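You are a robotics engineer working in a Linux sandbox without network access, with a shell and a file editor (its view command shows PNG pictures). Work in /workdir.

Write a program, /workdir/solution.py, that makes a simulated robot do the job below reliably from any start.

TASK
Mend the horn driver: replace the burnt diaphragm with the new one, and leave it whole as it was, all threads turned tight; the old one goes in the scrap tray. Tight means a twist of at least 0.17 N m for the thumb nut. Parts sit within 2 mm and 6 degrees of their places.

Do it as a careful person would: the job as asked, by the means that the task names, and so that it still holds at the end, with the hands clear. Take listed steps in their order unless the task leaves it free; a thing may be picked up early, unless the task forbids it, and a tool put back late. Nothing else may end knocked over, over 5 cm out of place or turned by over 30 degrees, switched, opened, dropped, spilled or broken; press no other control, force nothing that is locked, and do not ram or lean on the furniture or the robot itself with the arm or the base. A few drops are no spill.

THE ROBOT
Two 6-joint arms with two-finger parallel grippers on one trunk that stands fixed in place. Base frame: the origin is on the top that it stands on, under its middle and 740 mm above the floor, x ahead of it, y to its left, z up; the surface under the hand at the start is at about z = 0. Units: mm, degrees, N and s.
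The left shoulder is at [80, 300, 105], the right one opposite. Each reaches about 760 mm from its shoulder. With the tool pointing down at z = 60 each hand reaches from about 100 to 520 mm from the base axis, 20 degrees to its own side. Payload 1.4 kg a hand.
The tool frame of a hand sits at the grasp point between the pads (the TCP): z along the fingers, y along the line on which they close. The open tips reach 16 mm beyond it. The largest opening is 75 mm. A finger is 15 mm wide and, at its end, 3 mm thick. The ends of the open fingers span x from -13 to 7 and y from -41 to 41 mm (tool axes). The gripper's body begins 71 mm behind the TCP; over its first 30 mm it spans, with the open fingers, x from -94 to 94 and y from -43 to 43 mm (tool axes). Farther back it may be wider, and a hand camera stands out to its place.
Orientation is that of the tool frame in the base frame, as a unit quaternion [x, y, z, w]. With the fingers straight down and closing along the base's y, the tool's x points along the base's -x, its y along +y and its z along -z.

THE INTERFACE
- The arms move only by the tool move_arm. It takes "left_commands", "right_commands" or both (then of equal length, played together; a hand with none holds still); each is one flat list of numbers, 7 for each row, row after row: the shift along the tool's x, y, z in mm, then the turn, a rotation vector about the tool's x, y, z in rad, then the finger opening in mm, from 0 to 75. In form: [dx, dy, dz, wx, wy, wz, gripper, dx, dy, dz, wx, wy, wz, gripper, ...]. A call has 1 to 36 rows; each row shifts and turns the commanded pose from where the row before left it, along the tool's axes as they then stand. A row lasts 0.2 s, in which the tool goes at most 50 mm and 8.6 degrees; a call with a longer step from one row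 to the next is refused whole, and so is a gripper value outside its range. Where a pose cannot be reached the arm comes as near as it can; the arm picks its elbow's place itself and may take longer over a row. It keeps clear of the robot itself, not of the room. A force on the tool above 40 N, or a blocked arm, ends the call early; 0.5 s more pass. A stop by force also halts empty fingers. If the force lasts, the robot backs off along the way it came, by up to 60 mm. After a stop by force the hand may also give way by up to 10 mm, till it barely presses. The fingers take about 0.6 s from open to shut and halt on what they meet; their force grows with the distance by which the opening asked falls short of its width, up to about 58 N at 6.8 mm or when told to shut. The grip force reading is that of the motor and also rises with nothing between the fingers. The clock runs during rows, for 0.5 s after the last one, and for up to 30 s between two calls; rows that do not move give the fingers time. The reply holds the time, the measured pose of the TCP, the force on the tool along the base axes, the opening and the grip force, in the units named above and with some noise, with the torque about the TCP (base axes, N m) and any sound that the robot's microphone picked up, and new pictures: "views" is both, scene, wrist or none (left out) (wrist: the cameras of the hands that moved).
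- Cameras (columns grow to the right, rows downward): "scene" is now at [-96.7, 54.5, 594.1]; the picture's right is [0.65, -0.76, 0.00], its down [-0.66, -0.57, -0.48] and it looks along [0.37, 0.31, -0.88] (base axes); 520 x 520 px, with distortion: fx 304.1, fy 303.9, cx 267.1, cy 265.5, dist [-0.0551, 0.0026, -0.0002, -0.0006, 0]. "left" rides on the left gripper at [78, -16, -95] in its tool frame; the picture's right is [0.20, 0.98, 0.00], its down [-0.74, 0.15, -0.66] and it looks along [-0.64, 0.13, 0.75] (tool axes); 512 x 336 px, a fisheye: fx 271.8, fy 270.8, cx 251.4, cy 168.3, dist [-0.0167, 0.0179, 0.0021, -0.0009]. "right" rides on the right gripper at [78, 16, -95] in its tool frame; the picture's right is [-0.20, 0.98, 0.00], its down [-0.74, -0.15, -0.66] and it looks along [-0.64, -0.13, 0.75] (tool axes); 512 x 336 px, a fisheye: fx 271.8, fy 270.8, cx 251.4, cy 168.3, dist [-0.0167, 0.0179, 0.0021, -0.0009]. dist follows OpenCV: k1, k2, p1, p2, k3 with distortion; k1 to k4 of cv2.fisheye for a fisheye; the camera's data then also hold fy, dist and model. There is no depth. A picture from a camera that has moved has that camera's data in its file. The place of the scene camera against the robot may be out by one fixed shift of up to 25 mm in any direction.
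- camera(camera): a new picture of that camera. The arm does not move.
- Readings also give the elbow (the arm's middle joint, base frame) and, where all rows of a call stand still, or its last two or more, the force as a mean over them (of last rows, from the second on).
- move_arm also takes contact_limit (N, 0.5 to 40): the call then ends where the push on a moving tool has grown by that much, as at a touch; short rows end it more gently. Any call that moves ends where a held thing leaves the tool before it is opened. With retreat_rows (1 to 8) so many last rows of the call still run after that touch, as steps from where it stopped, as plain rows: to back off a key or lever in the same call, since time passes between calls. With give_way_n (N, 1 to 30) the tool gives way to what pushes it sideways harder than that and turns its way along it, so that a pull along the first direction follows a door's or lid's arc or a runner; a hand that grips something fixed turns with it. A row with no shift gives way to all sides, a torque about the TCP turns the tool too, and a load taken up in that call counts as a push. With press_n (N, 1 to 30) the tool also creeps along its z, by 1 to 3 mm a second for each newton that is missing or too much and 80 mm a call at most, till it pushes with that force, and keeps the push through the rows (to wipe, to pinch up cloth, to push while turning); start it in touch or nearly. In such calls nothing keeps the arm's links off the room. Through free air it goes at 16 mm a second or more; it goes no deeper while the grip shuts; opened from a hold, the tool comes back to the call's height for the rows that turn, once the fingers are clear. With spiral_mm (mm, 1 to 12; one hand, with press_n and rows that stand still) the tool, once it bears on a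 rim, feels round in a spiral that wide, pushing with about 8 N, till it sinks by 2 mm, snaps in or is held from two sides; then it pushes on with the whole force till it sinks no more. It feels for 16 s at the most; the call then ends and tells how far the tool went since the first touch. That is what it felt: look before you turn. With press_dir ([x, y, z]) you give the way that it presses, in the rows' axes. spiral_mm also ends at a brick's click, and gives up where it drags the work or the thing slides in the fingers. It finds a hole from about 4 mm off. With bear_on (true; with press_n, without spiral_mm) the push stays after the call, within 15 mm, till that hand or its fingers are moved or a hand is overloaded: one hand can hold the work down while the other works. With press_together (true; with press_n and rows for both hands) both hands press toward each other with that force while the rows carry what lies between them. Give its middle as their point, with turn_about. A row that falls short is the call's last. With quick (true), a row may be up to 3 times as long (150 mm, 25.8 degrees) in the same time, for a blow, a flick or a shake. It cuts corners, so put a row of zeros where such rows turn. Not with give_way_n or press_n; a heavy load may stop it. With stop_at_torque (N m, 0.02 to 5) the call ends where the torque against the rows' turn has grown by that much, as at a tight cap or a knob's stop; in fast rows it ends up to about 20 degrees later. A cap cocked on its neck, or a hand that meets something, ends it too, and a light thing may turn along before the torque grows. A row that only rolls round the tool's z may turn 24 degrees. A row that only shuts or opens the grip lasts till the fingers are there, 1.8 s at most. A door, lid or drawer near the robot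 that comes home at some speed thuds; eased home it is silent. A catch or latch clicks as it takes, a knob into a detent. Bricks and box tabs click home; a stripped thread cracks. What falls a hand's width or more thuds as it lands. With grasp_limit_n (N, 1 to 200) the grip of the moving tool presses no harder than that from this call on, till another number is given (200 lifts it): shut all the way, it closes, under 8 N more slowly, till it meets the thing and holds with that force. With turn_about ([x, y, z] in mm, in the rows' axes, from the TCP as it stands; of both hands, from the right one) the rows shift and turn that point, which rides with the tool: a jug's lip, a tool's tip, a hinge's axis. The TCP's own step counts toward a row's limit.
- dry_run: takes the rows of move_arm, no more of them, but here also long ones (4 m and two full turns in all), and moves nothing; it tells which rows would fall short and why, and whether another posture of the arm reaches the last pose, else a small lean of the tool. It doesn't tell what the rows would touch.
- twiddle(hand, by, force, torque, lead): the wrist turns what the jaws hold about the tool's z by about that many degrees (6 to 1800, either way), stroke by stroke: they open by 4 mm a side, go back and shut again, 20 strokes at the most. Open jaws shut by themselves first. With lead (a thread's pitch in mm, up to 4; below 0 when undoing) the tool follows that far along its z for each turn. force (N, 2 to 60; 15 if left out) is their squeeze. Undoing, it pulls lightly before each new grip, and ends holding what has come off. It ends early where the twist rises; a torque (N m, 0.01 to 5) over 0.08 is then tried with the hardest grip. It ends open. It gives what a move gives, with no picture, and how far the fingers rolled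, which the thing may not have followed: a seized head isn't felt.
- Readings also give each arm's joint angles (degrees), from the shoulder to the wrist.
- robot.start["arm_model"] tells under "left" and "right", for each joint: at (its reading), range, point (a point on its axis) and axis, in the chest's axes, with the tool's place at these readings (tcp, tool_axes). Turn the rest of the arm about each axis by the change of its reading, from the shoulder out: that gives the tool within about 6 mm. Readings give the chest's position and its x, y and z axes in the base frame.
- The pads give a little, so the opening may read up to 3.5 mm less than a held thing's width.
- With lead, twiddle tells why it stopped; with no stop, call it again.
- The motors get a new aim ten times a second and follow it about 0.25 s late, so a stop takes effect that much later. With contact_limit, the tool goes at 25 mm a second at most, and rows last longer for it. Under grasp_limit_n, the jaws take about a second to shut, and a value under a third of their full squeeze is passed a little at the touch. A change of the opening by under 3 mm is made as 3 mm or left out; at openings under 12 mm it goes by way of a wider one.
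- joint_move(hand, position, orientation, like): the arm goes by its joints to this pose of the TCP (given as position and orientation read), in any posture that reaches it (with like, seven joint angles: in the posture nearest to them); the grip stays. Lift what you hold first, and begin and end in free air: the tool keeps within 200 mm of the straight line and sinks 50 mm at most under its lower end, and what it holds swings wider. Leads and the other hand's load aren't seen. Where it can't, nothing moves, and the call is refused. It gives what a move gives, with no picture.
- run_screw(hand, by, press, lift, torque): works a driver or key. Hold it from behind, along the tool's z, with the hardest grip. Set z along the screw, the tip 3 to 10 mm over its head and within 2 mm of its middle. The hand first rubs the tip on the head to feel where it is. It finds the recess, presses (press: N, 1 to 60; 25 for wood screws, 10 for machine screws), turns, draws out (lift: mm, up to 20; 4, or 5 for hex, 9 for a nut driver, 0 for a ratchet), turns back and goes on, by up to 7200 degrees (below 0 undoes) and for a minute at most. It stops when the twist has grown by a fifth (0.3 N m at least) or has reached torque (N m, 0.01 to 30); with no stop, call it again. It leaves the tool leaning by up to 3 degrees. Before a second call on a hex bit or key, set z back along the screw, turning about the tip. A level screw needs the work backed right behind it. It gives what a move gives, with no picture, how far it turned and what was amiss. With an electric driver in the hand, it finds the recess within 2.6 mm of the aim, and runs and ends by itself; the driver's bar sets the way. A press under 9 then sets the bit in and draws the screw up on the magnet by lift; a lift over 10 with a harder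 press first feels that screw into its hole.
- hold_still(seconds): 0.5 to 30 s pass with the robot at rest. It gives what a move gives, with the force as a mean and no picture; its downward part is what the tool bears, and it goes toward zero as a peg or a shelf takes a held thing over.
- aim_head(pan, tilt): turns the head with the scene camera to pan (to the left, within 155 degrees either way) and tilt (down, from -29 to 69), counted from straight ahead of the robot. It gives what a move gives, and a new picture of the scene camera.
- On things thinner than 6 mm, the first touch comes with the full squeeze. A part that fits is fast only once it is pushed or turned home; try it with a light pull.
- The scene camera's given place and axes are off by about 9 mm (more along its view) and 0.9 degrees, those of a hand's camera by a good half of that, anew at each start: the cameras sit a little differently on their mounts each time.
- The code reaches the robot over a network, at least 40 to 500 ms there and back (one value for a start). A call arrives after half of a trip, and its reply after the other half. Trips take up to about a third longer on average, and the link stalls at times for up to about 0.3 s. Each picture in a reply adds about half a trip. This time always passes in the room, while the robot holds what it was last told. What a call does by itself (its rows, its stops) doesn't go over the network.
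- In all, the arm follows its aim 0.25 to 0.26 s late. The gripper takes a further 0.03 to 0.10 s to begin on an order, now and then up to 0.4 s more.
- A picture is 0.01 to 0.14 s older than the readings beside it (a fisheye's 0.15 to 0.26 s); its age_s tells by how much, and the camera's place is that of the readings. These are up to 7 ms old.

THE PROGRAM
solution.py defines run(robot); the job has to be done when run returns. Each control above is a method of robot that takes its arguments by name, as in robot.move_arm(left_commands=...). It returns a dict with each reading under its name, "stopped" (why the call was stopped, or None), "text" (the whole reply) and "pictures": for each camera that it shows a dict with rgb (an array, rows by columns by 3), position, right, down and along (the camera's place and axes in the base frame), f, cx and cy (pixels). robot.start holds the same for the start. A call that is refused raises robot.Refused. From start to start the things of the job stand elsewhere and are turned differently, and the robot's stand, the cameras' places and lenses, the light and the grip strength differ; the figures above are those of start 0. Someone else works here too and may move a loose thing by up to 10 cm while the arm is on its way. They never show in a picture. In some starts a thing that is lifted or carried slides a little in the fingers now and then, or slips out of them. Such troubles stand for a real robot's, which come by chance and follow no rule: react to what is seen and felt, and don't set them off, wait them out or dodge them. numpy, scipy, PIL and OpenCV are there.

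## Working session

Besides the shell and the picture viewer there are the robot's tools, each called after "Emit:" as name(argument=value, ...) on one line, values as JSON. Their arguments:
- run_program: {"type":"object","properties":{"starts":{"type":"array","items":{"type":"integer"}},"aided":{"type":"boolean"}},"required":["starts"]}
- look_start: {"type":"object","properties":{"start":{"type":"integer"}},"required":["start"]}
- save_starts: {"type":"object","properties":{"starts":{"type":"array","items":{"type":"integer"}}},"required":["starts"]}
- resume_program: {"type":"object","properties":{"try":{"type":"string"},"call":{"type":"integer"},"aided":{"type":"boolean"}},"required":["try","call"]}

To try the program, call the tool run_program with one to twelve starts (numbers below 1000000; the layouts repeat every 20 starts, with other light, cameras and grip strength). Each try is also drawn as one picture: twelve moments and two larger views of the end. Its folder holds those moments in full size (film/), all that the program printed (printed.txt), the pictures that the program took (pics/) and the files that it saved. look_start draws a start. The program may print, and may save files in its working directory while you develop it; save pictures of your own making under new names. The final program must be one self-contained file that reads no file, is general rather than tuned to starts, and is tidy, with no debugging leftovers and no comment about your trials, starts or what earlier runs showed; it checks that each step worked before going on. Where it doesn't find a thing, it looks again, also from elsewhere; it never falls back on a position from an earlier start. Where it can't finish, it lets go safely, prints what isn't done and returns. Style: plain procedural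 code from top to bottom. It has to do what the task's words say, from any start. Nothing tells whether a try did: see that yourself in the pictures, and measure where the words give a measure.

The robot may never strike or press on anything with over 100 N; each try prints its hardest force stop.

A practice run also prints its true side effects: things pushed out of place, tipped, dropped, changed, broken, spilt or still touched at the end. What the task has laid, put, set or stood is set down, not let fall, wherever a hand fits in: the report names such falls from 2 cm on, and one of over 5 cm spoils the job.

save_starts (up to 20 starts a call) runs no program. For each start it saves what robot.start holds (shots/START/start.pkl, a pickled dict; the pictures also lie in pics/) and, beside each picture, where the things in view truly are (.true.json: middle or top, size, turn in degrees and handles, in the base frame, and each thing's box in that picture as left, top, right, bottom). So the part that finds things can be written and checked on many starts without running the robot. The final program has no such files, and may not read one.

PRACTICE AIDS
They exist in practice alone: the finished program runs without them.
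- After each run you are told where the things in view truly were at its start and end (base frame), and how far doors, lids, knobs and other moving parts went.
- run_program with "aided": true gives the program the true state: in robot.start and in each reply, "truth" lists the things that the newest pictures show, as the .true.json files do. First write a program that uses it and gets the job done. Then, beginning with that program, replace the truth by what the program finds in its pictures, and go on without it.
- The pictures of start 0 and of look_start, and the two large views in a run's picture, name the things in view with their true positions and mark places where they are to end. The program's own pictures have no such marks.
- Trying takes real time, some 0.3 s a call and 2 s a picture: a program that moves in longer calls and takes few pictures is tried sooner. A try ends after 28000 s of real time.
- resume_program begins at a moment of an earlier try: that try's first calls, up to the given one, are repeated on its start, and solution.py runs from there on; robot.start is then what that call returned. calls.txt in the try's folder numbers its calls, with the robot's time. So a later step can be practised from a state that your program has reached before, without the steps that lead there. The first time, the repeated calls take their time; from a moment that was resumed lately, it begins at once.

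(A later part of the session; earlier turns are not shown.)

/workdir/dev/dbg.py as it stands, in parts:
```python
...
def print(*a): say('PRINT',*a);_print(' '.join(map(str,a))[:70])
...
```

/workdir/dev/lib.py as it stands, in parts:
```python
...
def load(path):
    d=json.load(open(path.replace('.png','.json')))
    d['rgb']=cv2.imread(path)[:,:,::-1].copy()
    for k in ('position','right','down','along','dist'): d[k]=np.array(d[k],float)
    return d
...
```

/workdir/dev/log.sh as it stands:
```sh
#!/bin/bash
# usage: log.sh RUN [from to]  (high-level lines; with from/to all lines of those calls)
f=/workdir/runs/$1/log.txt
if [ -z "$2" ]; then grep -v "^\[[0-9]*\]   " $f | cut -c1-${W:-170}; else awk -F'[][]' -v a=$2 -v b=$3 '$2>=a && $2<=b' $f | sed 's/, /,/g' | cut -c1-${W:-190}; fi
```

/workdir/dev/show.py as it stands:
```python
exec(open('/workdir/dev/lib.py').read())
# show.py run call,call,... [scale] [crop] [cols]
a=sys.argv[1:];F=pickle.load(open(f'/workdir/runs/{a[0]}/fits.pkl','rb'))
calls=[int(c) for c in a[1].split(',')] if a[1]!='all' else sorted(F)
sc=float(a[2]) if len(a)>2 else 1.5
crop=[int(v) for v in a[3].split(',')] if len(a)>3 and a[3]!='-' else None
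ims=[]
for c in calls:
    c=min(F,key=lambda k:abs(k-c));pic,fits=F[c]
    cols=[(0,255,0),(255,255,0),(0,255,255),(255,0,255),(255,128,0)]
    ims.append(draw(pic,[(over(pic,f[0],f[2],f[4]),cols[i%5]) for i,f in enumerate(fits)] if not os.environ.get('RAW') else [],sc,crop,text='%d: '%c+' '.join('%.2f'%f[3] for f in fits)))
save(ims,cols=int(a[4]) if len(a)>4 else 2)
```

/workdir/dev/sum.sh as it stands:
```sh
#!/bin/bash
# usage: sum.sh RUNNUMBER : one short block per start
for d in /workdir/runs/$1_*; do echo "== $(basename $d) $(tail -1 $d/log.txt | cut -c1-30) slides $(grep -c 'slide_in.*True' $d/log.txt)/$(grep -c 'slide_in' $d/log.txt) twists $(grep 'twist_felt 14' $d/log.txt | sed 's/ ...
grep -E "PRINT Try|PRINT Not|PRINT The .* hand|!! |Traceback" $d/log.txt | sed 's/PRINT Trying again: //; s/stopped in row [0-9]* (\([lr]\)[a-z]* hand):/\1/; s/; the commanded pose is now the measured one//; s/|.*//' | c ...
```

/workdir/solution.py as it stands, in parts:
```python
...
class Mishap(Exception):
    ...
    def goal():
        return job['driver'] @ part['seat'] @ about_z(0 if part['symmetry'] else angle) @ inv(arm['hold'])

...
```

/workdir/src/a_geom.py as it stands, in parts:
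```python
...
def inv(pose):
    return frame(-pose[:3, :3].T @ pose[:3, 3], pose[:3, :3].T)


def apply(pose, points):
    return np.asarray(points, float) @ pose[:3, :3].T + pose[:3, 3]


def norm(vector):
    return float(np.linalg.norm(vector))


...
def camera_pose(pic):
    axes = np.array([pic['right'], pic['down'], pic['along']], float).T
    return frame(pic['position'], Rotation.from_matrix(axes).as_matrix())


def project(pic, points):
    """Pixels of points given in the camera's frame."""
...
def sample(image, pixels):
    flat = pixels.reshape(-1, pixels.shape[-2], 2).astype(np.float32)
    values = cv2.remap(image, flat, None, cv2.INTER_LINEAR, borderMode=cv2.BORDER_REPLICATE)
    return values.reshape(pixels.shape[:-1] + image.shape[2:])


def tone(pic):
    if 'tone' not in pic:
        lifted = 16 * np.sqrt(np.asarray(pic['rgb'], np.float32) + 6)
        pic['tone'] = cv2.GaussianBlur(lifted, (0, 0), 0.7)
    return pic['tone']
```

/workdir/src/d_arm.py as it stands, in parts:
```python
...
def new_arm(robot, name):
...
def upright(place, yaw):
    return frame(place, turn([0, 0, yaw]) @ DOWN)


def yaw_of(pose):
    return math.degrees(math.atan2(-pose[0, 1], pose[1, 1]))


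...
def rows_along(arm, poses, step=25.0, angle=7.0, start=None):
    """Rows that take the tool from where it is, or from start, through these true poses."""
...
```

Emit:
run_program(starts=[0,3,5,6,8,9,12,13], aided=true)

```text
start 0: the program ran to its end; ended at 976 s after 601 calls; force stops 0; side effects: none; picture: runs/018_start0/film.png
truly, at the start (base frame, mm): new diaphragm middle [170.0, 98.0, 18.0], turned 153.0 degrees; driver back cap middle [271.0, 305.0, 80.0], turned -90.0 degrees; thumb nut middle [229.0, 305.0, 86.0], turned -90.0 degrees; thumb nut middle [313.0, 257.0, 86.0], turned -90.0 degrees; thumb nut middle [313.0, 353.0, 86.0], turned -90.0 degrees; scrap tray inside top [255.0, 460.0, 20.0], turned -90.0 degrees; yellow patch lead middle [370.0, -300.0, 3.0]; horn driver magnet middle [285.0, 305.0, 49.0], turned -90.0 degrees; yellow patch plug middle [413.0, -194.0, 7.0], turned 0.0 degrees; driver board middle [315.0, 210.0, 12.0], turned -90.0 degrees; yellow patch plug middle [327.0, -194.0, 7.0], turned 0.0 degrees; blue patch plug middle [288.0, -194.0, 7.0], turned 0.0 degrees; blue patch lead middle [245.0, -300.0, 3.0]; scrap tray middle [255.0, 460.0, 29.0], turned -90.0 degrees; blue patch plug middle [202.0, -194.0, 7.0], turned 0.0 degrees; driver leaflet middle [587.0, 500.0, 133.0], turned -87.0 degrees
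truly, at the end (base frame, mm): driver back cap middle [270.0, 305.0, 79.0], turned -90.0 degrees; thumb nut middle [229.0, 305.0, 86.0], turned 29.0 degrees; thumb nut middle [313.0, 256.0, 86.0], turned 35.0 degrees; thumb nut middle [313.0, 353.0, 86.0], turned 116.0 degrees; burnt diaphragm middle [257.0, 455.0, 31.0], turned -45.0 degrees; scrap tray inside top [255.0, 460.0, 20.0], turned -90.0 degrees; yellow patch lead middle [370.0, -300.0, 3.0]; horn driver magnet middle [285.0, 305.0, 49.0], turned -90.0 degrees; yellow patch plug middle [413.0, -194.0, 7.0], turned 0.0 degrees; yellow patch plug middle [327.0, -194.0, 7.0], turned 0.0 degrees; driver board middle [315.0, 210.0, 12.0], turned -90.0 degrees; blue patch plug middle [288.0, -194.0, 7.0], turned 0.0 degrees; blue patch lead middle [245.0, -300.0, 3.0]; blue patch plug middle [202.0, -194.0, 7.0], turned 0.0 degrees; scrap tray middle [255.0, 460.0, 29.0], turned -90.0 degrees; driver leaflet middle [587.0, 500.0, 133.0], turned -87.0 degrees
The horn driver is mended.

start 3: the program ran to its end; ended at 600 s after 477 calls; force stops 0; side effects: none; picture: runs/018_start3/film.png
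truly, at the start (base frame, mm): new diaphragm middle [288.0, -214.0, 27.0], turned -30.0 degrees; driver back cap middle [271.0, 105.0, 80.0], turned -90.0 degrees; thumb nut middle [229.0, 105.0, 86.0], turned -90.0 degrees; thumb nut middle [313.0, 57.0, 86.0], turned -90.0 degrees; thumb nut middle [313.0, 153.0, 86.0], turned -90.0 degrees; scrap tray inside top [255.0, 260.0, 20.0], turned -90.0 degrees; yellow patch plug middle [413.0, -394.0, 7.0], turned 0.0 degrees; green patch plug middle [413.0, 414.0, 7.0], turned 180.0 degrees; yellow patch plug middle [327.0, -394.0, 7.0], turned 0.0 degrees; scrap tray middle [255.0, 260.0, 29.0], turned -90.0 degrees; green patch plug middle [327.0, 414.0, 7.0], turned -180.0 degrees; driver leaflet middle [585.0, 263.0, 133.0], turned -85.0 degrees; blue patch plug middle [288.0, -394.0, 7.0], turned 0.0 degrees; red patch plug middle [288.0, 414.0, 7.0], turned 180.0 degrees; horn driver magnet middle [285.0, 105.0, 49.0], turned -90.0 degrees; yellow patch lead middle [370.0, -500.0, 3.0]
truly, at the end (base frame, mm): new diaphragm middle [235.0, 10.0, 27.0], turned 14.0 degrees; driver back cap middle [334.0, -1.0, 28.0], turned -90.0 degrees; thumb nut middle [351.0, 194.0, 29.0], turned -5.0 degrees; thumb nut middle [394.0, 100.0, 29.0], turned -64.0 degrees; thumb nut middle [383.0, 158.0, 29.0], turned -50.0 degrees; burnt diaphragm middle [355.0, 237.0, 27.0], turned 0.0 degrees; scrap tray inside top [255.0, 260.0, 20.0], turned -90.0 degrees; yellow patch plug middle [413.0, -394.0, 7.0], turned 0.0 degrees; yellow patch plug middle [327.0, -394.0, 7.0], turned 0.0 degrees; green patch plug middle [413.0, 414.0, 7.0], turned 180.0 degrees; driver leaflet middle [585.0, 263.0, 133.0], turned -85.0 degrees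; scrap tray middle [255.0, 260.0, 29.0], turned -90.0 degrees; blue patch plug middle [288.0, -394.0, 7.0], turned 0.0 degrees; green patch plug middle [327.0, 414.0, 7.0], turned -180.0 degrees; red patch plug middle [288.0, 414.0, 7.0], turned 180.0 degrees; horn driver magnet middle [285.0, 105.0, 49.0], turned -90.0 degrees
Trying again: the burnt diaphragm could not be laid in the tray
Trying again: the burnt diaphragm could not be laid in the tray
Trying again: the burnt diaphragm could not be laid in the tray
Trying again: the burnt diaphragm could not be laid in the tray
Trying again: the burnt diaphragm could not be laid in the tray
Not done: lay the burnt diaphragm in the scrap tray; fit the new diaph

start 5: the program ran to its end; ended at 968 s after 565 calls; force stops 0; side effects: none; picture: runs/018_start5/film.png
truly, at the start (base frame, mm): new diaphragm middle [202.0, 170.0, 27.0], turned 171.0 degrees; driver back cap middle [271.0, 305.0, 80.0], turned -90.0 degrees; thumb nut middle [229.0, 305.0, 86.0], turned -90.0 degrees; thumb nut middle [313.0, 257.0, 86.0], turned -90.0 degrees; thumb nut middle [313.0, 353.0, 86.0], turned -90.0 degrees; scrap tray inside top [255.0, 460.0, 20.0], turned -90.0 degrees; yellow patch lead middle [370.0, -300.0, 3.0]; horn driver magnet middle [285.0, 305.0, 49.0], turned -90.0 degrees; yellow patch plug middle [413.0, -194.0, 7.0], turned 0.0 degrees; driver board middle [315.0, 210.0, 12.0], turned -90.0 degrees; yellow patch plug middle [327.0, -194.0, 7.0], turned 0.0 degrees; blue patch plug middle [288.0, -194.0, 7.0], turned 0.0 degrees; blue patch lead middle [245.0, -300.0, 3.0]; driver leaflet middle [579.0, 431.0, 133.0], turned -87.0 degrees; scrap tray middle [255.0, 460.0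, 29.0], turned -90.0 degrees; blue patch plug middle [202.0, -194.0, 7.0], turned 0.0 degrees
truly, at the end (base frame, mm): driver back cap middle [271.0, 304.0, 79.0], turned -90.0 degrees; thumb nut middle [229.0, 305.0, 86.0], turned 28.0 degrees; thumb nut middle [313.0, 256.0, 86.0], turned 47.0 degrees; thumb nut middle [313.0, 353.0, 86.0], turned 95.0 degrees; burnt diaphragm middle [256.0, 460.0, 31.0], turned -44.0 degrees; scrap tray inside top [255.0, 460.0, 20.0], turned -90.0 degrees; yellow patch lead middle [370.0, -300.0, 3.0]; horn driver magnet middle [285.0, 305.0, 49.0], turned -90.0 degrees; yellow patch plug middle [413.0, -194.0, 7.0], turned 0.0 degrees; yellow patch plug middle [327.0, -194.0, 7.0], turned 0.0 degrees; driver board middle [315.0, 210.0, 12.0], turned -90.0 degrees; blue patch plug middle [288.0, -194.0, 7.0], turned 0.0 degrees; blue patch lead middle [245.0, -300.0, 3.0]; driver leaflet middle [579.0, 431.0, 133.0], turned -87.0 degrees; blue patch plug middle [202.0, -194.0, 7.0], turned 0.0 degrees; scrap tray middle [255.0, 460.0, 29.0], turned -90.0 degrees
The horn driver is mended.

start 6: the program ran to its end; ended at 530 s after 351 calls; force stops 0; side effects: none; picture: runs/018_start6/film.png
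truly, at the start (base frame, mm): new diaphragm middle [285.0, -211.0, 27.0], turned 16.0 degrees; driver back cap middle [271.0, 105.0, 80.0], turned -90.0 degrees; thumb nut middle [229.0, 105.0, 86.0], turned -90.0 degrees; thumb nut middle [313.0, 57.0, 86.0], turned -90.0 degrees; thumb nut middle [313.0, 153.0, 86.0], turned -90.0 degrees; scrap tray inside top [255.0, 260.0, 20.0], turned -90.0 degrees; yellow patch plug middle [413.0, -394.0, 7.0], turned 0.0 degrees; green patch plug middle [413.0, 414.0, 7.0], turned 180.0 degrees; yellow patch plug middle [327.0, -394.0, 7.0], turned 0.0 degrees; scrap tray middle [255.0, 260.0, 29.0], turned -90.0 degrees; driver leaflet middle [580.0, 329.0, 133.0], turned -87.0 degrees; green patch plug middle [327.0, 414.0, 7.0], turned -180.0 degrees; blue patch plug middle [288.0, -394.0, 7.0], turned 0.0 degrees; red patch plug middle [288.0, 414.0, 7.0], turned 180.0 degrees; horn driver magnet middle [285.0, 105.0, 49.0], turned -90.0 degrees; yellow patch lead middle [370.0, -500.0, 3.0]
truly, at the end (base frame, mm): new diaphragm middle [252.0, -85.0, 27.0], turned -25.0 degrees; driver back cap middle [316.0, -10.0, 28.0], turned -120.0 degrees; thumb nut middle [224.0, 26.0, 29.0], turned -113.0 degrees; thumb nut middle [395.0, 104.0, 29.0], turned -68.0 degrees; thumb nut middle [352.0, 196.0, 29.0], turned -36.0 degrees; burnt diaphragm middle [397.0, 165.0, 27.0], turned -60.0 degrees; scrap tray inside top [255.0, 260.0, 20.0], turned -90.0 degrees; yellow patch plug middle [413.0, -394.0, 7.0], turned 0.0 degrees; yellow patch plug middle [327.0, -394.0, 7.0], turned 0.0 degrees; green patch plug middle [413.0, 414.0, 7.0], turned 180.0 degrees; scrap tray middle [255.0, 260.0, 29.0], turned -90.0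 degrees; driver leaflet middle [580.0, 329.0, 133.0], turned -87.0 degrees; green patch plug middle [327.0, 414.0, 7.0], turned -180.0 degrees; blue patch plug middle [288.0, -394.0, 7.0], turned 0.0 degrees; horn driver magnet middle [285.0, 105.0, 49.0], turned -90.0 degrees; yellow patch lead middle [370.0, -500.0, 3.0]
Trying again: the burnt diaphragm could not be laid in the tray
Trying again: the burnt diaphragm could not be laid in the tray
Trying again: the burnt diaphragm could not be laid in the tray
Trying again: the burnt diaphragm could not be laid in the tray
Trying again: the burnt diaphragm could not be laid in the tray
Not done: lay the burnt diaphragm in the scrap tray; fit the new diaph

start 8: the program ran to its end; ended at 136 s after 112 calls; force stops 0; side effects: none; picture: runs/018_start8/film.png
truly, at the start (base frame, mm): new diaphragm middle [188.0, -216.0, 27.0], turned 76.0 degrees; driver back cap middle [271.0, 105.0, 80.0], turned -90.0 degrees; thumb nut middle [229.0, 105.0, 86.0], turned -90.0 degrees; thumb nut middle [313.0, 57.0, 86.0], turned -90.0 degrees; thumb nut middle [313.0, 153.0, 86.0], turned -90.0 degrees; scrap tray inside top [255.0, 260.0, 20.0], turned -90.0 degrees; yellow patch plug middle [413.0, -394.0, 7.0], turned 0.0 degrees; green patch plug middle [413.0, 414.0, 7.0], turned 180.0 degrees; driver leaflet middle [570.0, 325.0, 133.0], turned -87.0 degrees; yellow patch plug middle [327.0, -394.0, 7.0], turned 0.0 degrees; scrap tray middle [255.0, 260.0, 29.0], turned -90.0 degrees; green patch plug middle [327.0, 414.0, 7.0], turned -180.0 degrees; blue patch plug middle [288.0, -394.0, 7.0], turned 0.0 degrees; red patch plug middle [288.0, 414.0, 7.0], turned 180.0 degrees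; horn driver magnet middle [285.0, 105.0, 49.0], turned -90.0 degrees; yellow patch lead middle [370.0, -500.0, 3.0]
truly, at the end (base frame, mm): new diaphragm middle [188.0, -216.0, 27.0], turned 75.0 degrees; driver back cap middle [271.0, 105.0, 80.0], turned -90.0 degrees; thumb nut middle [229.0, 105.0, 86.0], turned -90.0 degrees; thumb nut middle [313.0, 57.0, 86.0], turned -90.0 degrees; thumb nut middle [313.0, 153.0, 86.0], turned -90.0 degrees; scrap tray inside top [255.0, 260.0, 20.0], turned -90.0 degrees; driver leaflet middle [570.0, 325.0, 133.0], turned -87.0 degrees; yellow patch plug middle [413.0, -394.0, 7.0], turned 0.0 degrees; green patch plug middle [413.0, 414.0, 7.0], turned 180.0 degrees; yellow patch plug middle [327.0, -394.0, 7.0], turned 0.0 degrees; scrap tray middle [255.0, 260.0, 29.0], turned -90.0 degrees; green patch plug middle [327.0, 414.0, 7.0], turned -180.0 degrees; blue patch plug middle [288.0, -394.0, 7.0], turned 0.0 degrees; red patch plug middle [288.0, 414.0, 7.0], turned 180.0 degrees; horn driver magnet middle [285.0, 105.0, 49.0], turned -90.0 degrees; yellow patch lead middle [370.0, -500.0, 3.0]
Trying again: the fingers missed the new diaphragm
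Trying again: stopped in row 1 (right hand): the held thing left the t
Trying again: the fingers missed the new diaphragm
Trying again: stopped in row 1 (right hand): the held thing left the t
Trying again: the fingers missed the new diaphragm
Not done: find the driver and the new diaphragm; take off thumb nut 1;

start 9: the program ran to its end; ended at 854 s after 567 calls; force stops 0; side effects: none; picture: runs/018_start9/film.png
truly, at the start (base frame, mm): new diaphragm middle [266.0, 102.0, 27.0], turned -140.0 degrees; driver back cap middle [271.0, 305.0, 80.0], turned -90.0 degrees; thumb nut middle [229.0, 305.0, 86.0], turned -90.0 degrees; thumb nut middle [313.0, 257.0, 86.0], turned -90.0 degrees; thumb nut middle [313.0, 353.0, 86.0], turned -90.0 degrees; scrap tray inside top [255.0, 460.0, 20.0], turned -90.0 degrees; yellow patch lead middle [370.0, -300.0, 3.0]; horn driver magnet middle [285.0, 305.0, 49.0], turned -90.0 degrees; yellow patch plug middle [413.0, -194.0, 7.0], turned 0.0 degrees; driver board middle [315.0, 210.0, 12.0], turned -90.0 degrees; yellow patch plug middle [327.0, -194.0, 7.0], turned 0.0 degrees; blue patch plug middle [288.0, -194.0, 7.0], turned 0.0 degrees; blue patch lead middle [245.0, -300.0, 3.0]; scrap tray middle [255.0, 460.0, 29.0], turned -90.0 degrees; blue patch plug middle [202.0, -194.0, 7.0], turned 0.0 degrees; driver leaflet middle [577.0, 511.0, 133.0], turned -86.0 degrees
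truly, at the end (base frame, mm): driver back cap middle [271.0, 305.0, 79.0], turned -89.0 degrees; thumb nut middle [229.0, 305.0, 86.0], turned 7.0 degrees; thumb nut middle [313.0, 256.0, 86.0], turned 27.0 degrees; thumb nut middle [313.0, 353.0, 86.0], turned 20.0 degrees; burnt diaphragm middle [258.0, 461.0, 31.0], turned -46.0 degrees; scrap tray inside top [255.0, 460.0, 20.0], turned -90.0 degrees; yellow patch lead middle [370.0, -300.0, 3.0]; horn driver magnet middle [285.0, 305.0, 49.0], turned -90.0 degrees; yellow patch plug middle [413.0, -194.0, 7.0], turned 0.0 degrees; yellow patch plug middle [327.0, -194.0, 7.0], turned 0.0 degrees; driver board middle [315.0, 210.0, 12.0], turned -90.0 degrees; blue patch plug middle [288.0, -194.0, 7.0], turned 0.0 degrees; blue patch lead middle [245.0, -300.0, 3.0]; blue patch plug middle [202.0, -194.0, 7.0], turned 0.0 degrees; scrap tray middle [255.0, 460.0, 29.0], turned -90.0 degrees; driver leaflet middle [577.0, 511.0, 133.0], turned -86.0 degrees
The horn driver is mended.

start 12: the program ran to its end; ended at 1068 s after 646 calls; force stops 0; side effects: none; picture: runs/018_start12/film.png
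truly, at the start (base frame, mm): new diaphragm middle [229.0, 191.0, 27.0], turned -86.0 degrees; driver back cap middle [271.0, 305.0, 80.0], turned -90.0 degrees; thumb nut middle [229.0, 305.0, 86.0], turned -90.0 degrees; thumb nut middle [313.0, 257.0, 86.0], turned -90.0 degrees; thumb nut middle [313.0, 353.0, 86.0], turned -90.0 degrees; scrap tray inside top [255.0, 460.0, 20.0], turned -90.0 degrees; yellow patch lead middle [370.0, -300.0, 3.0]; horn driver magnet middle [285.0, 305.0, 49.0], turned -90.0 degrees; yellow patch plug middle [413.0, -194.0, 7.0], turned 0.0 degrees; driver board middle [315.0, 210.0, 12.0], turned -90.0 degrees; yellow patch plug middle [327.0, -194.0, 7.0], turned 0.0 degrees; blue patch plug middle [288.0, -194.0, 7.0], turned 0.0 degrees; blue patch lead middle [245.0, -300.0, 3.0]; scrap tray middle [255.0, 460.0, 29.0], turned -90.0 degrees; blue patch plug middle [202.0, -194.0, 7.0], turned 0.0 degrees; driver leaflet middle [579.0, 526.0, 133.0], turned -88.0 degrees
truly, at the end (base frame, mm): driver back cap middle [271.0, 306.0, 79.0], turned -90.0 degrees; thumb nut middle [230.0, 305.0, 86.0], turned -129.0 degrees; thumb nut middle [314.0, 257.0, 86.0], turned 30.0 degrees; thumb nut middle [313.0, 354.0, 86.0], turned 35.0 degrees; burnt diaphragm middle [255.0, 459.0, 31.0], turned -44.0 degrees; scrap tray inside top [255.0, 460.0, 20.0], turned -90.0 degrees; yellow patch lead middle [370.0, -300.0, 3.0]; horn driver magnet middle [286.0, 305.0, 49.0], turned -90.0 degrees; yellow patch plug middle [413.0, -194.0, 7.0], turned 0.0 degrees; yellow patch plug middle [327.0, -194.0, 7.0], turned 0.0 degrees; driver board middle [315.0, 210.0, 12.0], turned -90.0 degrees; blue patch plug middle [288.0,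 -194.0, 7.0], turned 0.0 degrees; blue patch lead middle [245.0, -300.0, 3.0]; blue patch plug middle [202.0, -194.0, 7.0], turned 0.0 degrees; scrap tray middle [255.0, 460.0, 29.0], turned -90.0 degrees; driver leaflet middle [579.0, 526.0, 133.0], turned -88.0 degrees
The horn driver is mended.

start 13: the program ran to its end; ended at 660 s after 447 calls; force stops 0; side effects: none; picture: runs/018_start13/film.png
truly, at the start (base frame, mm): new diaphragm middle [289.0, -183.0, 28.0], turned 157.0 degrees; driver back cap middle [271.0, 105.0, 80.0], turned -90.0 degrees; thumb nut middle [229.0, 105.0, 86.0], turned -90.0 degrees; thumb nut middle [313.0, 57.0, 86.0], turned -90.0 degrees; thumb nut middle [313.0, 153.0, 86.0], turned -90.0 degrees; scrap tray inside top [255.0, 260.0, 20.0], turned -90.0 degrees; yellow patch plug middle [413.0, -394.0, 7.0], turned 0.0 degrees; green patch plug middle [413.0, 414.0, 7.0], turned 180.0 degrees; yellow patch plug middle [327.0, -394.0, 7.0], turned 0.0 degrees; scrap tray middle [255.0, 260.0, 29.0], turned -90.0 degrees; green patch plug middle [327.0, 414.0, 7.0], turned -180.0 degrees; driver leaflet middle [584.0, 266.0, 133.0], turned -95.0 degrees; blue patch plug middle [288.0, -394.0, 7.0], turned 0.0 degrees; red patch plug middle [288.0, 414.0, 7.0], turned 180.0 degrees; horn driver magnet middle [285.0, 105.0, 49.0], turned -90.0 degrees; yellow patch lead middle [370.0, -500.0, 3.0]
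truly, at the end (base frame, mm): new diaphragm middle [307.0, -10.0, 27.0], turned 96.0 degrees; driver back cap middle [379.0, 160.0, 28.0], turned 0.0 degrees; thumb nut middle [218.0, 32.0, 29.0], turned -112.0 degrees; thumb nut middle [361.0, 25.0, 29.0], turned -36.0 degrees; thumb nut middle [390.0, 69.0, 29.0], turned -23.0 degrees; burnt diaphragm middle [351.0, 234.0, 27.0], turned -135.0 degrees; scrap tray inside top [255.0, 260.0, 20.0], turned -90.0 degrees; yellow patch plug middle [413.0, -394.0, 7.0], turned 0.0 degrees; yellow patch plug middle [327.0, -394.0, 7.0], turned 0.0 degrees; green patch plug middle [413.0, 414.0, 7.0], turned 180.0 degrees; scrap tray middle [255.0, 260.0, 29.0], turned -90.0 degrees; driver leaflet middle [584.0, 266.0, 133.0], turned -95.0 degrees; green patch plug middle [327.0, 414.0, 7.0], turned -180.0 degrees; blue patch plug middle [288.0, -394.0, 7.0], turned 0.0 degrees; red patch plug middle [288.0, 414.0, 7.0], turned 180.0 degrees; horn driver magnet middle [285.0, 105.0, 49.0], turned -90.0 degrees
Trying again: the burnt diaphragm could not be laid in the tray
Trying again: the burnt diaphragm could not be laid in the tray
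Trying again: the burnt diaphragm could not be laid in the tray
Trying again: the burnt diaphragm could not be laid in the tray
Trying again: the burnt diaphragm could not be laid in the tray
Not done: lay the burnt diaphragm in the scrap tray; fit the new diaph
```

```bash
cd /workdir; dev/sum.sh 018 3; dev/log.sh 018_start6 | grep -A14 "STEP scrap" | cut -c1-130; dev/log.sh 018_start8 | sed -n 2,12p | cut -c1-140
```

```text
== 018_start0 [601] real time 1417.95 slides 3/3 twists 0.31,0.32 0.04,0.04 0.25,0.33 0.28,0.3 
== 018_start12 [646] real time 1688.91 slides 3/4 twists 0.06,0.01 0.25,0.34 0.0,0.05 [627] <twist_felt 14 0.02 -> [0.32, 0.36] [642] <twist_felt 14 0.04 -> [0.29, 0.36] 
== 018_start13 [447] real time 870.69 slides 0/0 twists 
[299] the burnt diaphragm could not be laid in the tray
[332] the burnt diaphragm could not be laid in the tray
[363] the burnt diaphragm could not be laid in the tray
== 018_start3 [477] real time 813.39 slides 0/0 twists 
[307] the burnt diaphragm could not be laid in the tray
[361] the burnt diaphragm could not be laid in the tray
[410] the burnt diaphragm could not be laid in the tray
== 018_start5 [565] real time 1407.53 slides 3/3 twists [530] <twist_felt 14 0.03 -> [0.26, 0.33] [545] <twist_felt 14 0.03 -> [0.24, 0.37] 0.23,0.33 
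== 018_start6 [351] real time 717.9 slides 0/0 twists 
[273] the burnt diaphragm could not be laid in the tray
[288] the burnt diaphragm could not be laid in the tray
[303] the burnt diaphragm could not be laid in the tray
== 018_start8 [112] real time 113.79 slides 0/0 twists 
[32] the fingers missed the new diaphragm
[51] !! r the held thing left the tool stopped in row 1 (right hand): the held thing left 
[51] !! DIP 15.6 1.1 t 62.7
== 018_start9 [567] real time 1306.84 slides 3/3 twists 0.29,0.36 [544] <twist_felt 14 0.02 -> [0.26, 0.28] 0.2,0.36 
[236] ==== STEP scrap burnt diaphragm
[237] <tray_in [-73.8, 29.4, 599.5]/32 [300.0, 0.0, 0.0] -> None
[240] <tray_in [-85.8, 62.2, 598.8]/31 [300.0, 0.0, 0.0] -> None
[242] <tray_in [-75.2, 2.1, 598.8]/31 [300.0, 0.0, 0.0] -> None
[244] <tray_in [-125.1, 98.2, 598.9]/32 [300.0, 0.0, 0.0] -> None
[246] <tray_in [-105.4, -50.4, 598.9]/32 [300.0, 0.0, 0.0] -> [251.0, 263.0, 36.0]
[257] <take_hold burnt diaphragm [283.0, 104.2, 62.0]/0 -> None [0.09, 0.0, 24.08] tcp [283.1, 104.45, 86.08]
[261] <tray_in [173.8, 259.4, 236.8]/41 [251.0, 263.0, 36.0] -> None
[262] <tray_in [-105.4, -50.4, 598.9]/32 [300.0, 0.0, 0.0] -> [248.0, 266.0, 36.0]
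[264] <tray_in [168.6, 262.8, 235.3]/40 [248.0, 266.0, 36.0] -> None
[265] <tray_in [-105.4, -50.4, 598.9]/32 [300.0, 0.0, 0.0] -> [248.0, 266.0, 36.0]
[267] <tray_in [167.7, 263.1, 235.1]/40 [248.0, 266.0, 36.0] -> None
[268] <tray_in [-105.4, -50.4, 598.9]/32 [300.0, 0.0, 0.0] -> [248.0, 266.0, 36.0]
[270] <tray_in [167.7, 262.9, 235.1]/40 [248.0, 266.0, 36.0] -> None
[271] <tray_in [-105.4, -50.4, 598.9]/32 [300.0, 0.0, 0.0] -> [248.0, 266.0, 36.0]
[7] <calibrate -> None left True [77.66, -11.16, -102.68]
[8] <find_driver -> None
[16] <calibrate -> None right True [74.35, 9.67, -98.61]
[17] <part_in right new diaphragm -> [185.3, -222.1, 18.3]/0
[17] <locate new diaphragm -> right
[32] <take_hold MISHAP the fingers missed the new diaphragm
[32] PRINT Trying again: the fingers missed the new diaphragm
[36] <part_in right new diaphragm -> [185.5, -222.8, 18.3]/0
[36] <locate new diaphragm -> right
[51] !! stopped in row 1 (right hand): the held thing left the tool; the commanded pose is now the measured one stopped in row 1 (right hand
[51] !! DIP 15.6 1.1 t 62.7
```

```bash
cd /workdir && W=150 dev/log.sh 018_start8 23 32 | sed 's/  \. move r//; s/ M \[[^]]*\]//' | cut -c1-130; python3 dev/show.py 018_start6 261,240 1.5 - 2; cp pics/a.png pics/b.png; python3 dev/show.py 018_start8 28,50 1.5 - 2; python3 -c "
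import cv2,numpy as np
a=cv2.imread('/workdir/pics/a.png');b=cv2.imread('/workdir/pics/b.png');w=max(a.shape[1],b.shape[1])
f=lambda i:np.pad(i,((0,0),(0,w-i.shape[1]),(0,0)))
cv2.imwrite('/workdir/pics/a.png',np.vstack([f(b),f(a)]))"
```

```text
[23]  2 [0.6,-0.5,26.3] 0 g60 conta=9.0 t 29.0 [186.8,-221.0,56.3] F [-1.0,0.1,0.4] w 60.1 0.0 j [61.4,1.6]  right han
[24]  1 [0.2,0.1,13.4] 0 g60 conta=9.0 t 29.9 [186.7,-221.1,56.0] F [-0.2,0.8,0.5] w 60.1 0.0 j [61.4,1.6]  right hand o
[25]  1 [0.1,0.1,13.1] 0 g60 conta=9.0 t 30.7 [186.7,-221.1,56.0] F [-0.7,0.1,0.3] w 60.1 0.1 j [61.4,1.6]  right hand
[26]  1 [0.1,0.1,13.1] 0 g60 conta=9.0 t 31.6 [186.7,-221.1,56.0] F [-0.5,0.5,0.9] w 60.1 0.1 j [61.4,1.6]  right hand 
[27]  1 [0.1,0.1,13.1] 0 g60 conta=9.0 t 32.4 [186.7,-221.2,55.9] F [0.3,0.4,1.5] w 60.1 0.0 j [61.4,1.6]  right hand 
[28]  1 [0.0,0.0,0.0] 0 g60 views=wrist t 33.3 [186.6,-221.2,55.9] F [-0.2,0.8,0.2] w 60.1 0.0 j [61.4,1.6]  
[28]   fit n=3 q 0.85 d [0.1,0.1,-0.1] [-0.1,0.1,0.0]
[29]  1 [-0.2,0.1,13.1] 0 g60 conta=9.0 t 34.4 [186.6,-221.3,55.8] F [-1.3,0.7,1.2] w 60.1 0.0 j [61.4,1.6]  right han
[30]  1 [-0.2,0.2,13.0] 0 g60 conta=9.0 t 35.2 [186.6,-221.3,55.8] F [-0.2,1.5,0.6] w 60.1 0.1 j [61.4,1.6]  right hand o
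[31]  1 [-0.2,0.2,13.0] 0 g60 conta=9.0 t 36.0 [186.6,-221.3,55.8] F [-0.7,0.6,0.8] w 60.1 0.1 j [61.4,1.6]  right hand o
[32]  2 [0.0,0.0,0.0] 0 g0 grasp=8 t 40.7 [185.5,-221.6,54.4] F [-0.1,-0.7,0.2] w 0.0 9.7 j [61.5,1.4]  
[32] <take_hold MISHAP the fingers missed the new diaphragm
[32] PRINT Trying again: the fingers missed the new diaphragm
```

View /workdir/pics/a.png

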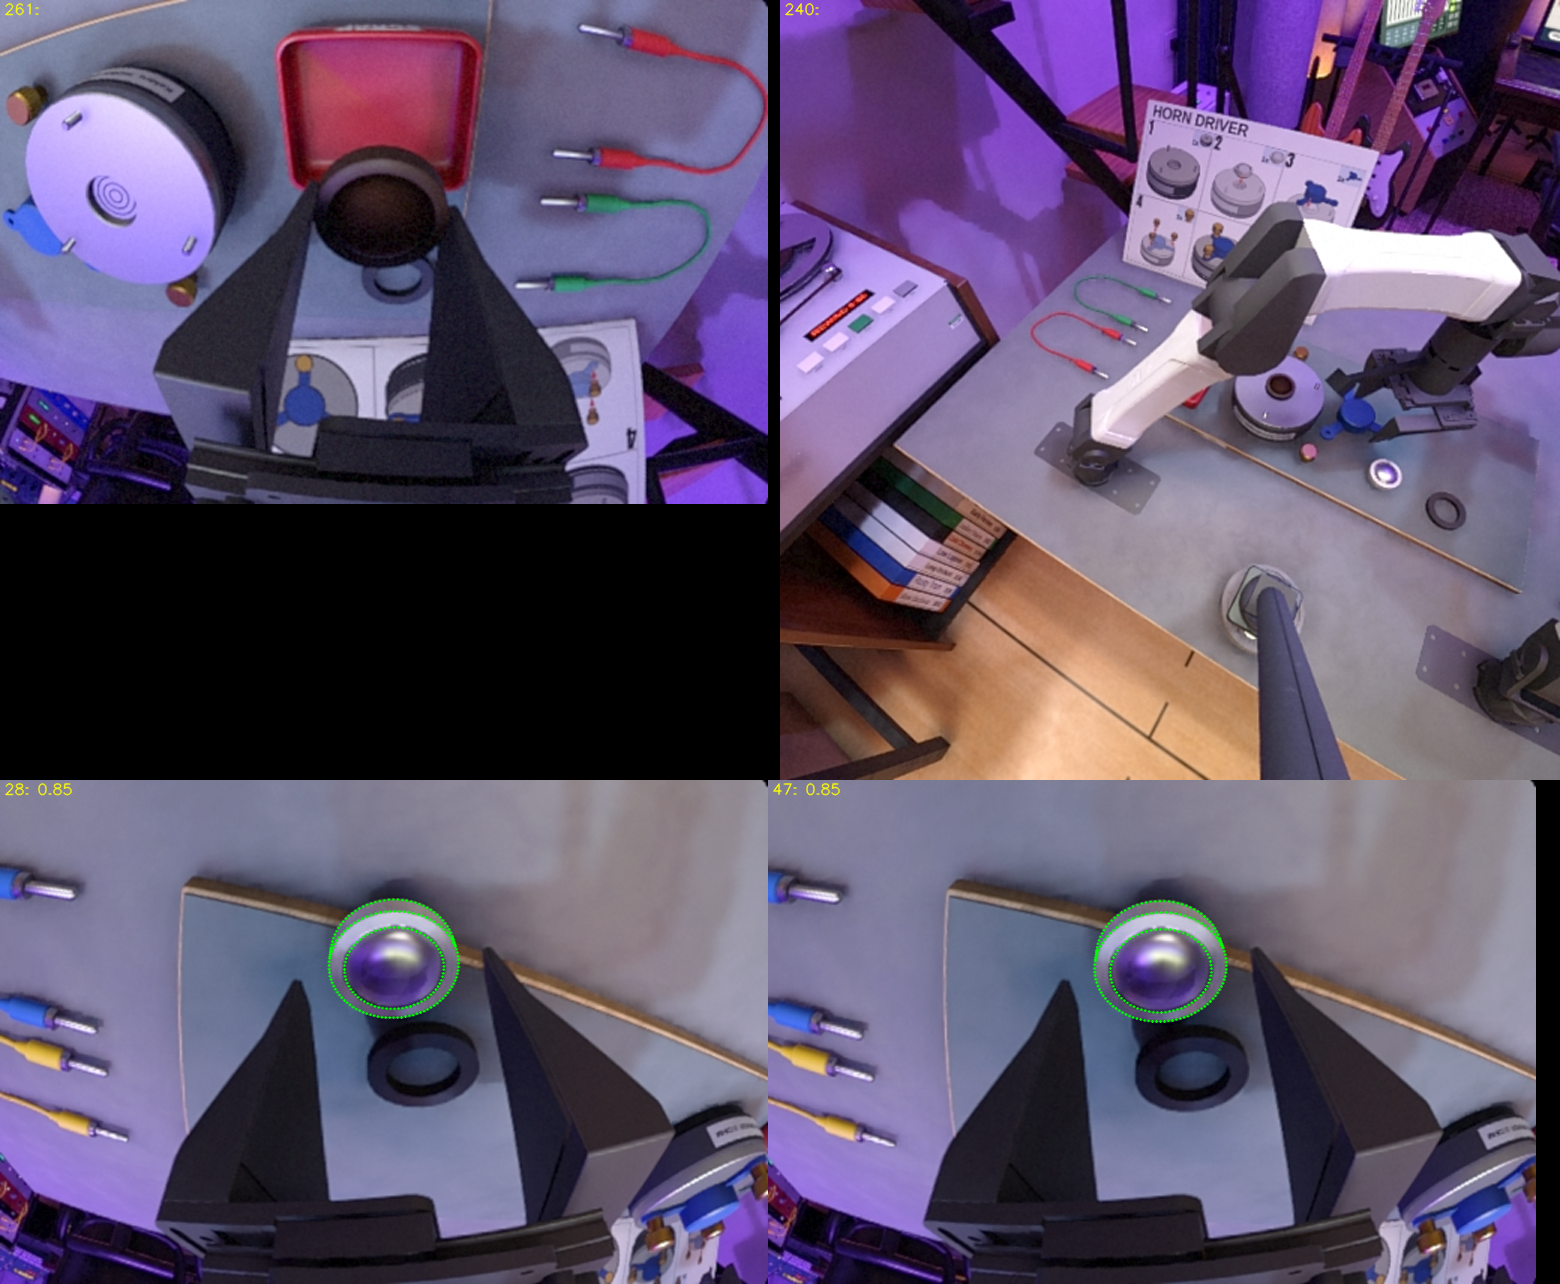

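```bash
cd /workdir && W=500 dev/log.sh 018_start8 24 24 | cut -c130-500; grep -h -o "hand o[a-z ,:]*[^|]*" runs/01[58]*/log.txt | sed 's/[0-9.]\+/N/g' | sort | uniq -c | sort -rn | head -5; cat > dev/t11.py <<'E'
exec(open('/workdir/dev/lib.py').read())
for run in sys.argv[1:]:
    F=pickle.load(open(f'/workdir/runs/{run}/fits.pkl','rb'));ty=460 if int(run.split('start')[1])%20 in (0,4,5,7,9,10,12,16,17,18,19) else 260
    best=None
    for c,(pic,fits) in sorted(F.items()):
        if pic['model']=='fisheye' and norm(np.array(pic['position'])[:2]-[175,ty])<45 and pic['position'][2]>215: best=c,pic;break
    if not best: continue
    c,pic=best;P=np.array([[255+x,ty+y,20.] for x in (-25,-10,0) for y in (-22,0,22)]+[[255+x,ty+y,16.] for x,y in ((-70,0),(0,-70),(0,70))])
    t=np.log(sample(tone(pic),project(pic,apply(inv(camera_pose(pic)),P))))
    print(run,c,'r-g',(t[:,0]-t[:,1]).round(2),'r-b',(t[:,0]-t[:,2]).round(2))
E
python3 dev/t11.py 018_start0 018_start3 018_start6 018_start13 015_start1 015_start4 018_start9
```

```text
.4,1.6]  right hand out of reach,approached as far as the arm can: row 1 (row 1: the arm would meet the robot's body; short by 12.0 mm and 1.0 degrees)
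     40 hand out of reach, approached as far as the arm can: row N (row N: the arm would meet the robot's body; short by N mm and N degrees)
018_start3 277 r-g [0.56 0.51 0.46 0.59 0.51 0.44 0.49 0.51 0.45 1.01 0.11 0.13] r-b [ 0.24  0.23  0.19  0.34  0.3   0.27  0.43  0.35  0.32  0.59 -0.07 -0.04]
018_start6 261 r-g [ 0.69  0.65  0.59  0.56  0.65  0.63  0.62  0.75  0.65 -0.03  0.03  0.01] r-b [ 0.29  0.29  0.26  0.44  0.37  0.35  0.45  0.5   0.41 -0.18 -0.1  -0.19]
018_start13 272 r-g [0.67 0.62 0.55 0.61 0.65 0.57 0.72 0.75 0.6  0.07 0.54 0.07] r-b [ 0.36  0.33  0.29  0.5   0.43  0.38  0.56  0.52  0.45 -0.05  0.31 -0.13]
015_start1 282 r-g [0.7  0.7  0.62 0.59 0.69 0.61 0.61 0.7  0.65 0.02 0.08 0.08] r-b [ 0.32  0.33  0.29  0.51  0.42  0.38  0.52  0.47  0.45 -0.11 -0.03 -0.11]
```

```bash
cd /workdir && cat src/a_geom.py src/b_fit.py src/d_arm.py > solution.py && cat >> solution.py <<'E'

import time
def run(robot):
    arm=new_arm(robot,'right');out=open('out.txt','w')
    def dry(goal):
        top=upright([*goal[:2,3],135],yaw_of(goal))
        rows=rows_along(arm,[top,goal],500,120)
        r=robot.dry_run(right_commands=[float(v) for row in rows for v in [*row,60]])
        return r
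    r=dry(upright([186,-221,42],32));print({k:v for k,v in r.items()},file=out)
    r=dry(upright([286,-221,42],32));print({k:v for k,v in r.items()},file=out)
    t=time.time()
    for way in (0,35,70):
      for rad in (110,130,150,170,190):
        p=arm['base']+rad*np.array([math.cos(math.radians(way)),math.sin(math.radians(way))])
        print(way,rad,' '.join(''.join('x' if 'short' in dry(upright([*p,z],way+tw))['text'].replace('no row falls short','') else '.' for tw in (-90,-60,-30,0,30,60,90)) for z in (22,42)),file=out)
    print(time.time()-t,robot.hold_still(seconds=.5)['time_s'],file=out)
E
```

```text
(no output)
```

Emit:
run_program(starts=[8], aided=true)

```text
start 8: the program ran to its end; ended at 31 s after 213 calls; force stops 0; side effects: none; picture: runs/019_start8/film.png
truly, at the start (base frame, mm): new diaphragm middle [188.0, -216.0, 27.0], turned 76.0 degrees; driver back cap middle [271.0, 105.0, 80.0], turned -90.0 degrees; thumb nut middle [229.0, 105.0, 86.0], turned -90.0 degrees; thumb nut middle [313.0, 57.0, 86.0], turned -90.0 degrees; thumb nut middle [313.0, 153.0, 86.0], turned -90.0 degrees; scrap tray inside top [255.0, 260.0, 20.0], turned -90.0 degrees; yellow patch plug middle [413.0, -394.0, 7.0], turned 0.0 degrees; green patch plug middle [413.0, 414.0, 7.0], turned 180.0 degrees; driver leaflet middle [570.0, 325.0, 133.0], turned -87.0 degrees; yellow patch plug middle [327.0, -394.0, 7.0], turned 0.0 degrees; scrap tray middle [255.0, 260.0, 29.0], turned -90.0 degrees; green patch plug middle [327.0, 414.0, 7.0], turned -180.0 degrees; blue patch plug middle [288.0, -394.0, 7.0], turned 0.0 degrees; red patch plug middle [288.0, 414.0, 7.0], turned 180.0 degrees; horn driver magnet middle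 [285.0, 105.0, 49.0], turned -90.0 degrees; yellow patch lead middle [370.0, -500.0, 3.0]
truly, at the end (base frame, mm): new diaphragm middle [188.0, -216.0, 27.0], turned 76.0 degrees; driver back cap middle [271.0, 105.0, 80.0], turned -90.0 degrees; thumb nut middle [229.0, 105.0, 86.0], turned -90.0 degrees; thumb nut middle [313.0, 57.0, 86.0], turned -90.0 degrees; thumb nut middle [313.0, 153.0, 86.0], turned -90.0 degrees; scrap tray inside top [255.0, 260.0, 20.0], turned -90.0 degrees; yellow patch plug middle [413.0, -394.0, 7.0], turned 0.0 degrees; green patch plug middle [413.0, 414.0, 7.0], turned 180.0 degrees; driver leaflet middle [570.0, 325.0, 133.0], turned -87.0 degrees; yellow patch plug middle [327.0, -394.0, 7.0], turned 0.0 degrees; scrap tray middle [255.0, 260.0, 29.0], turned -90.0 degrees; green patch plug middle [327.0, 414.0, 7.0], turned -180.0 degrees; blue patch plug middle [288.0, -394.0, 7.0], turned 0.0 degrees; red patch plug middle [288.0, 414.0, 7.0], turned 180.0 degrees; horn driver magnet middle [285.0, 105.0, 49.0], turned -90.0 degrees; yellow patch lead middle [370.0, -500.0, 3.0]
```

```bash
cd /workdir && cat runs/019_start8/out.txt | cut -c1-700
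```

```text
{'stopped': None, 'text': "right hand would fall short: row 2 (row 2: the arm would meet the robot's body; short by 15.0 mm and 0.0 degrees; no clear posture reaches the last pose from here; it does with the tool turned by [-13.0, -8.0, 0.0] degrees about the base axes)", 'right hand would fall short': "row 2 (row 2: the arm would meet the robot's body; short by 15.0 mm and 0.0 degrees; no clear posture reaches the last pose from here; it does with the tool turned by [-13.0, -8.0, 0.0] degrees about the base axes)", 'truth': [{'name': 'new diaphragm', 'centre': [188.0, -216.0, 27.0], 'size': [45.0, 45.0, 22.0], 'yaw': 76.0, 'tilt': 0, 'foot_top_z': [16.0, 38.0]}, {'name': 'driver back cap', 
{'stopped': None, 'text': 'every row is in reach', 'every row is in reach': '', 'truth': [{'name': 'new diaphragm', 'centre': [188.0, -216.0, 27.0], 'size': [45.0, 45.0, 22.0], 'yaw': 76.0, 'tilt': 0, 'foot_top_z': [16.0, 38.0]}, {'name': 'driver back cap', 'centre': [271.0, 105.0, 80.0], 'size': [118.0, 106.0, 23.0], 'yaw': -90.0, 'tilt': 0, 'foot_top_z': [68.0, 91.0]}, {'name': 'thumb nut', 'centre': [229.0, 105.0, 86.0], 'size': [24.0, 24.0, 26.0], 'yaw': -90.0, 'tilt': 0, 'foot_top_z': [73.0, 99.0]}, {'name': 'thumb nut', 'centre': [313.0, 57.0, 86.0], 'size': [24.0, 24.0, 26.0], 'yaw': -90.0, 'tilt': 0, 'foot_top_z': [73.0, 99.0]}, {'name': 'thumb nut', 'centre': [313.0, 153.0, 86.0], '
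0 110 xx.xxxx xx.xxxx
0 130 x..xx.x x..xx.x
0 150 ...xx.. ...xx..
0 170 ....... .......
0 190 ....... .......
35 110 xx.xxxx xx.xxxx
35 130 x..xx.x x..xx.x
35 150 ...xx.. ...xx..
35 170 ....... .......
35 190 ....... .......
70 110 xx.xxxx xx.xxxx
70 130 x..xxxx x..xxxx
70 150 x..xxxx x..xxxx
70 170 ....... .......
70 190 ....... .......
35.817824840545654 31.2
```

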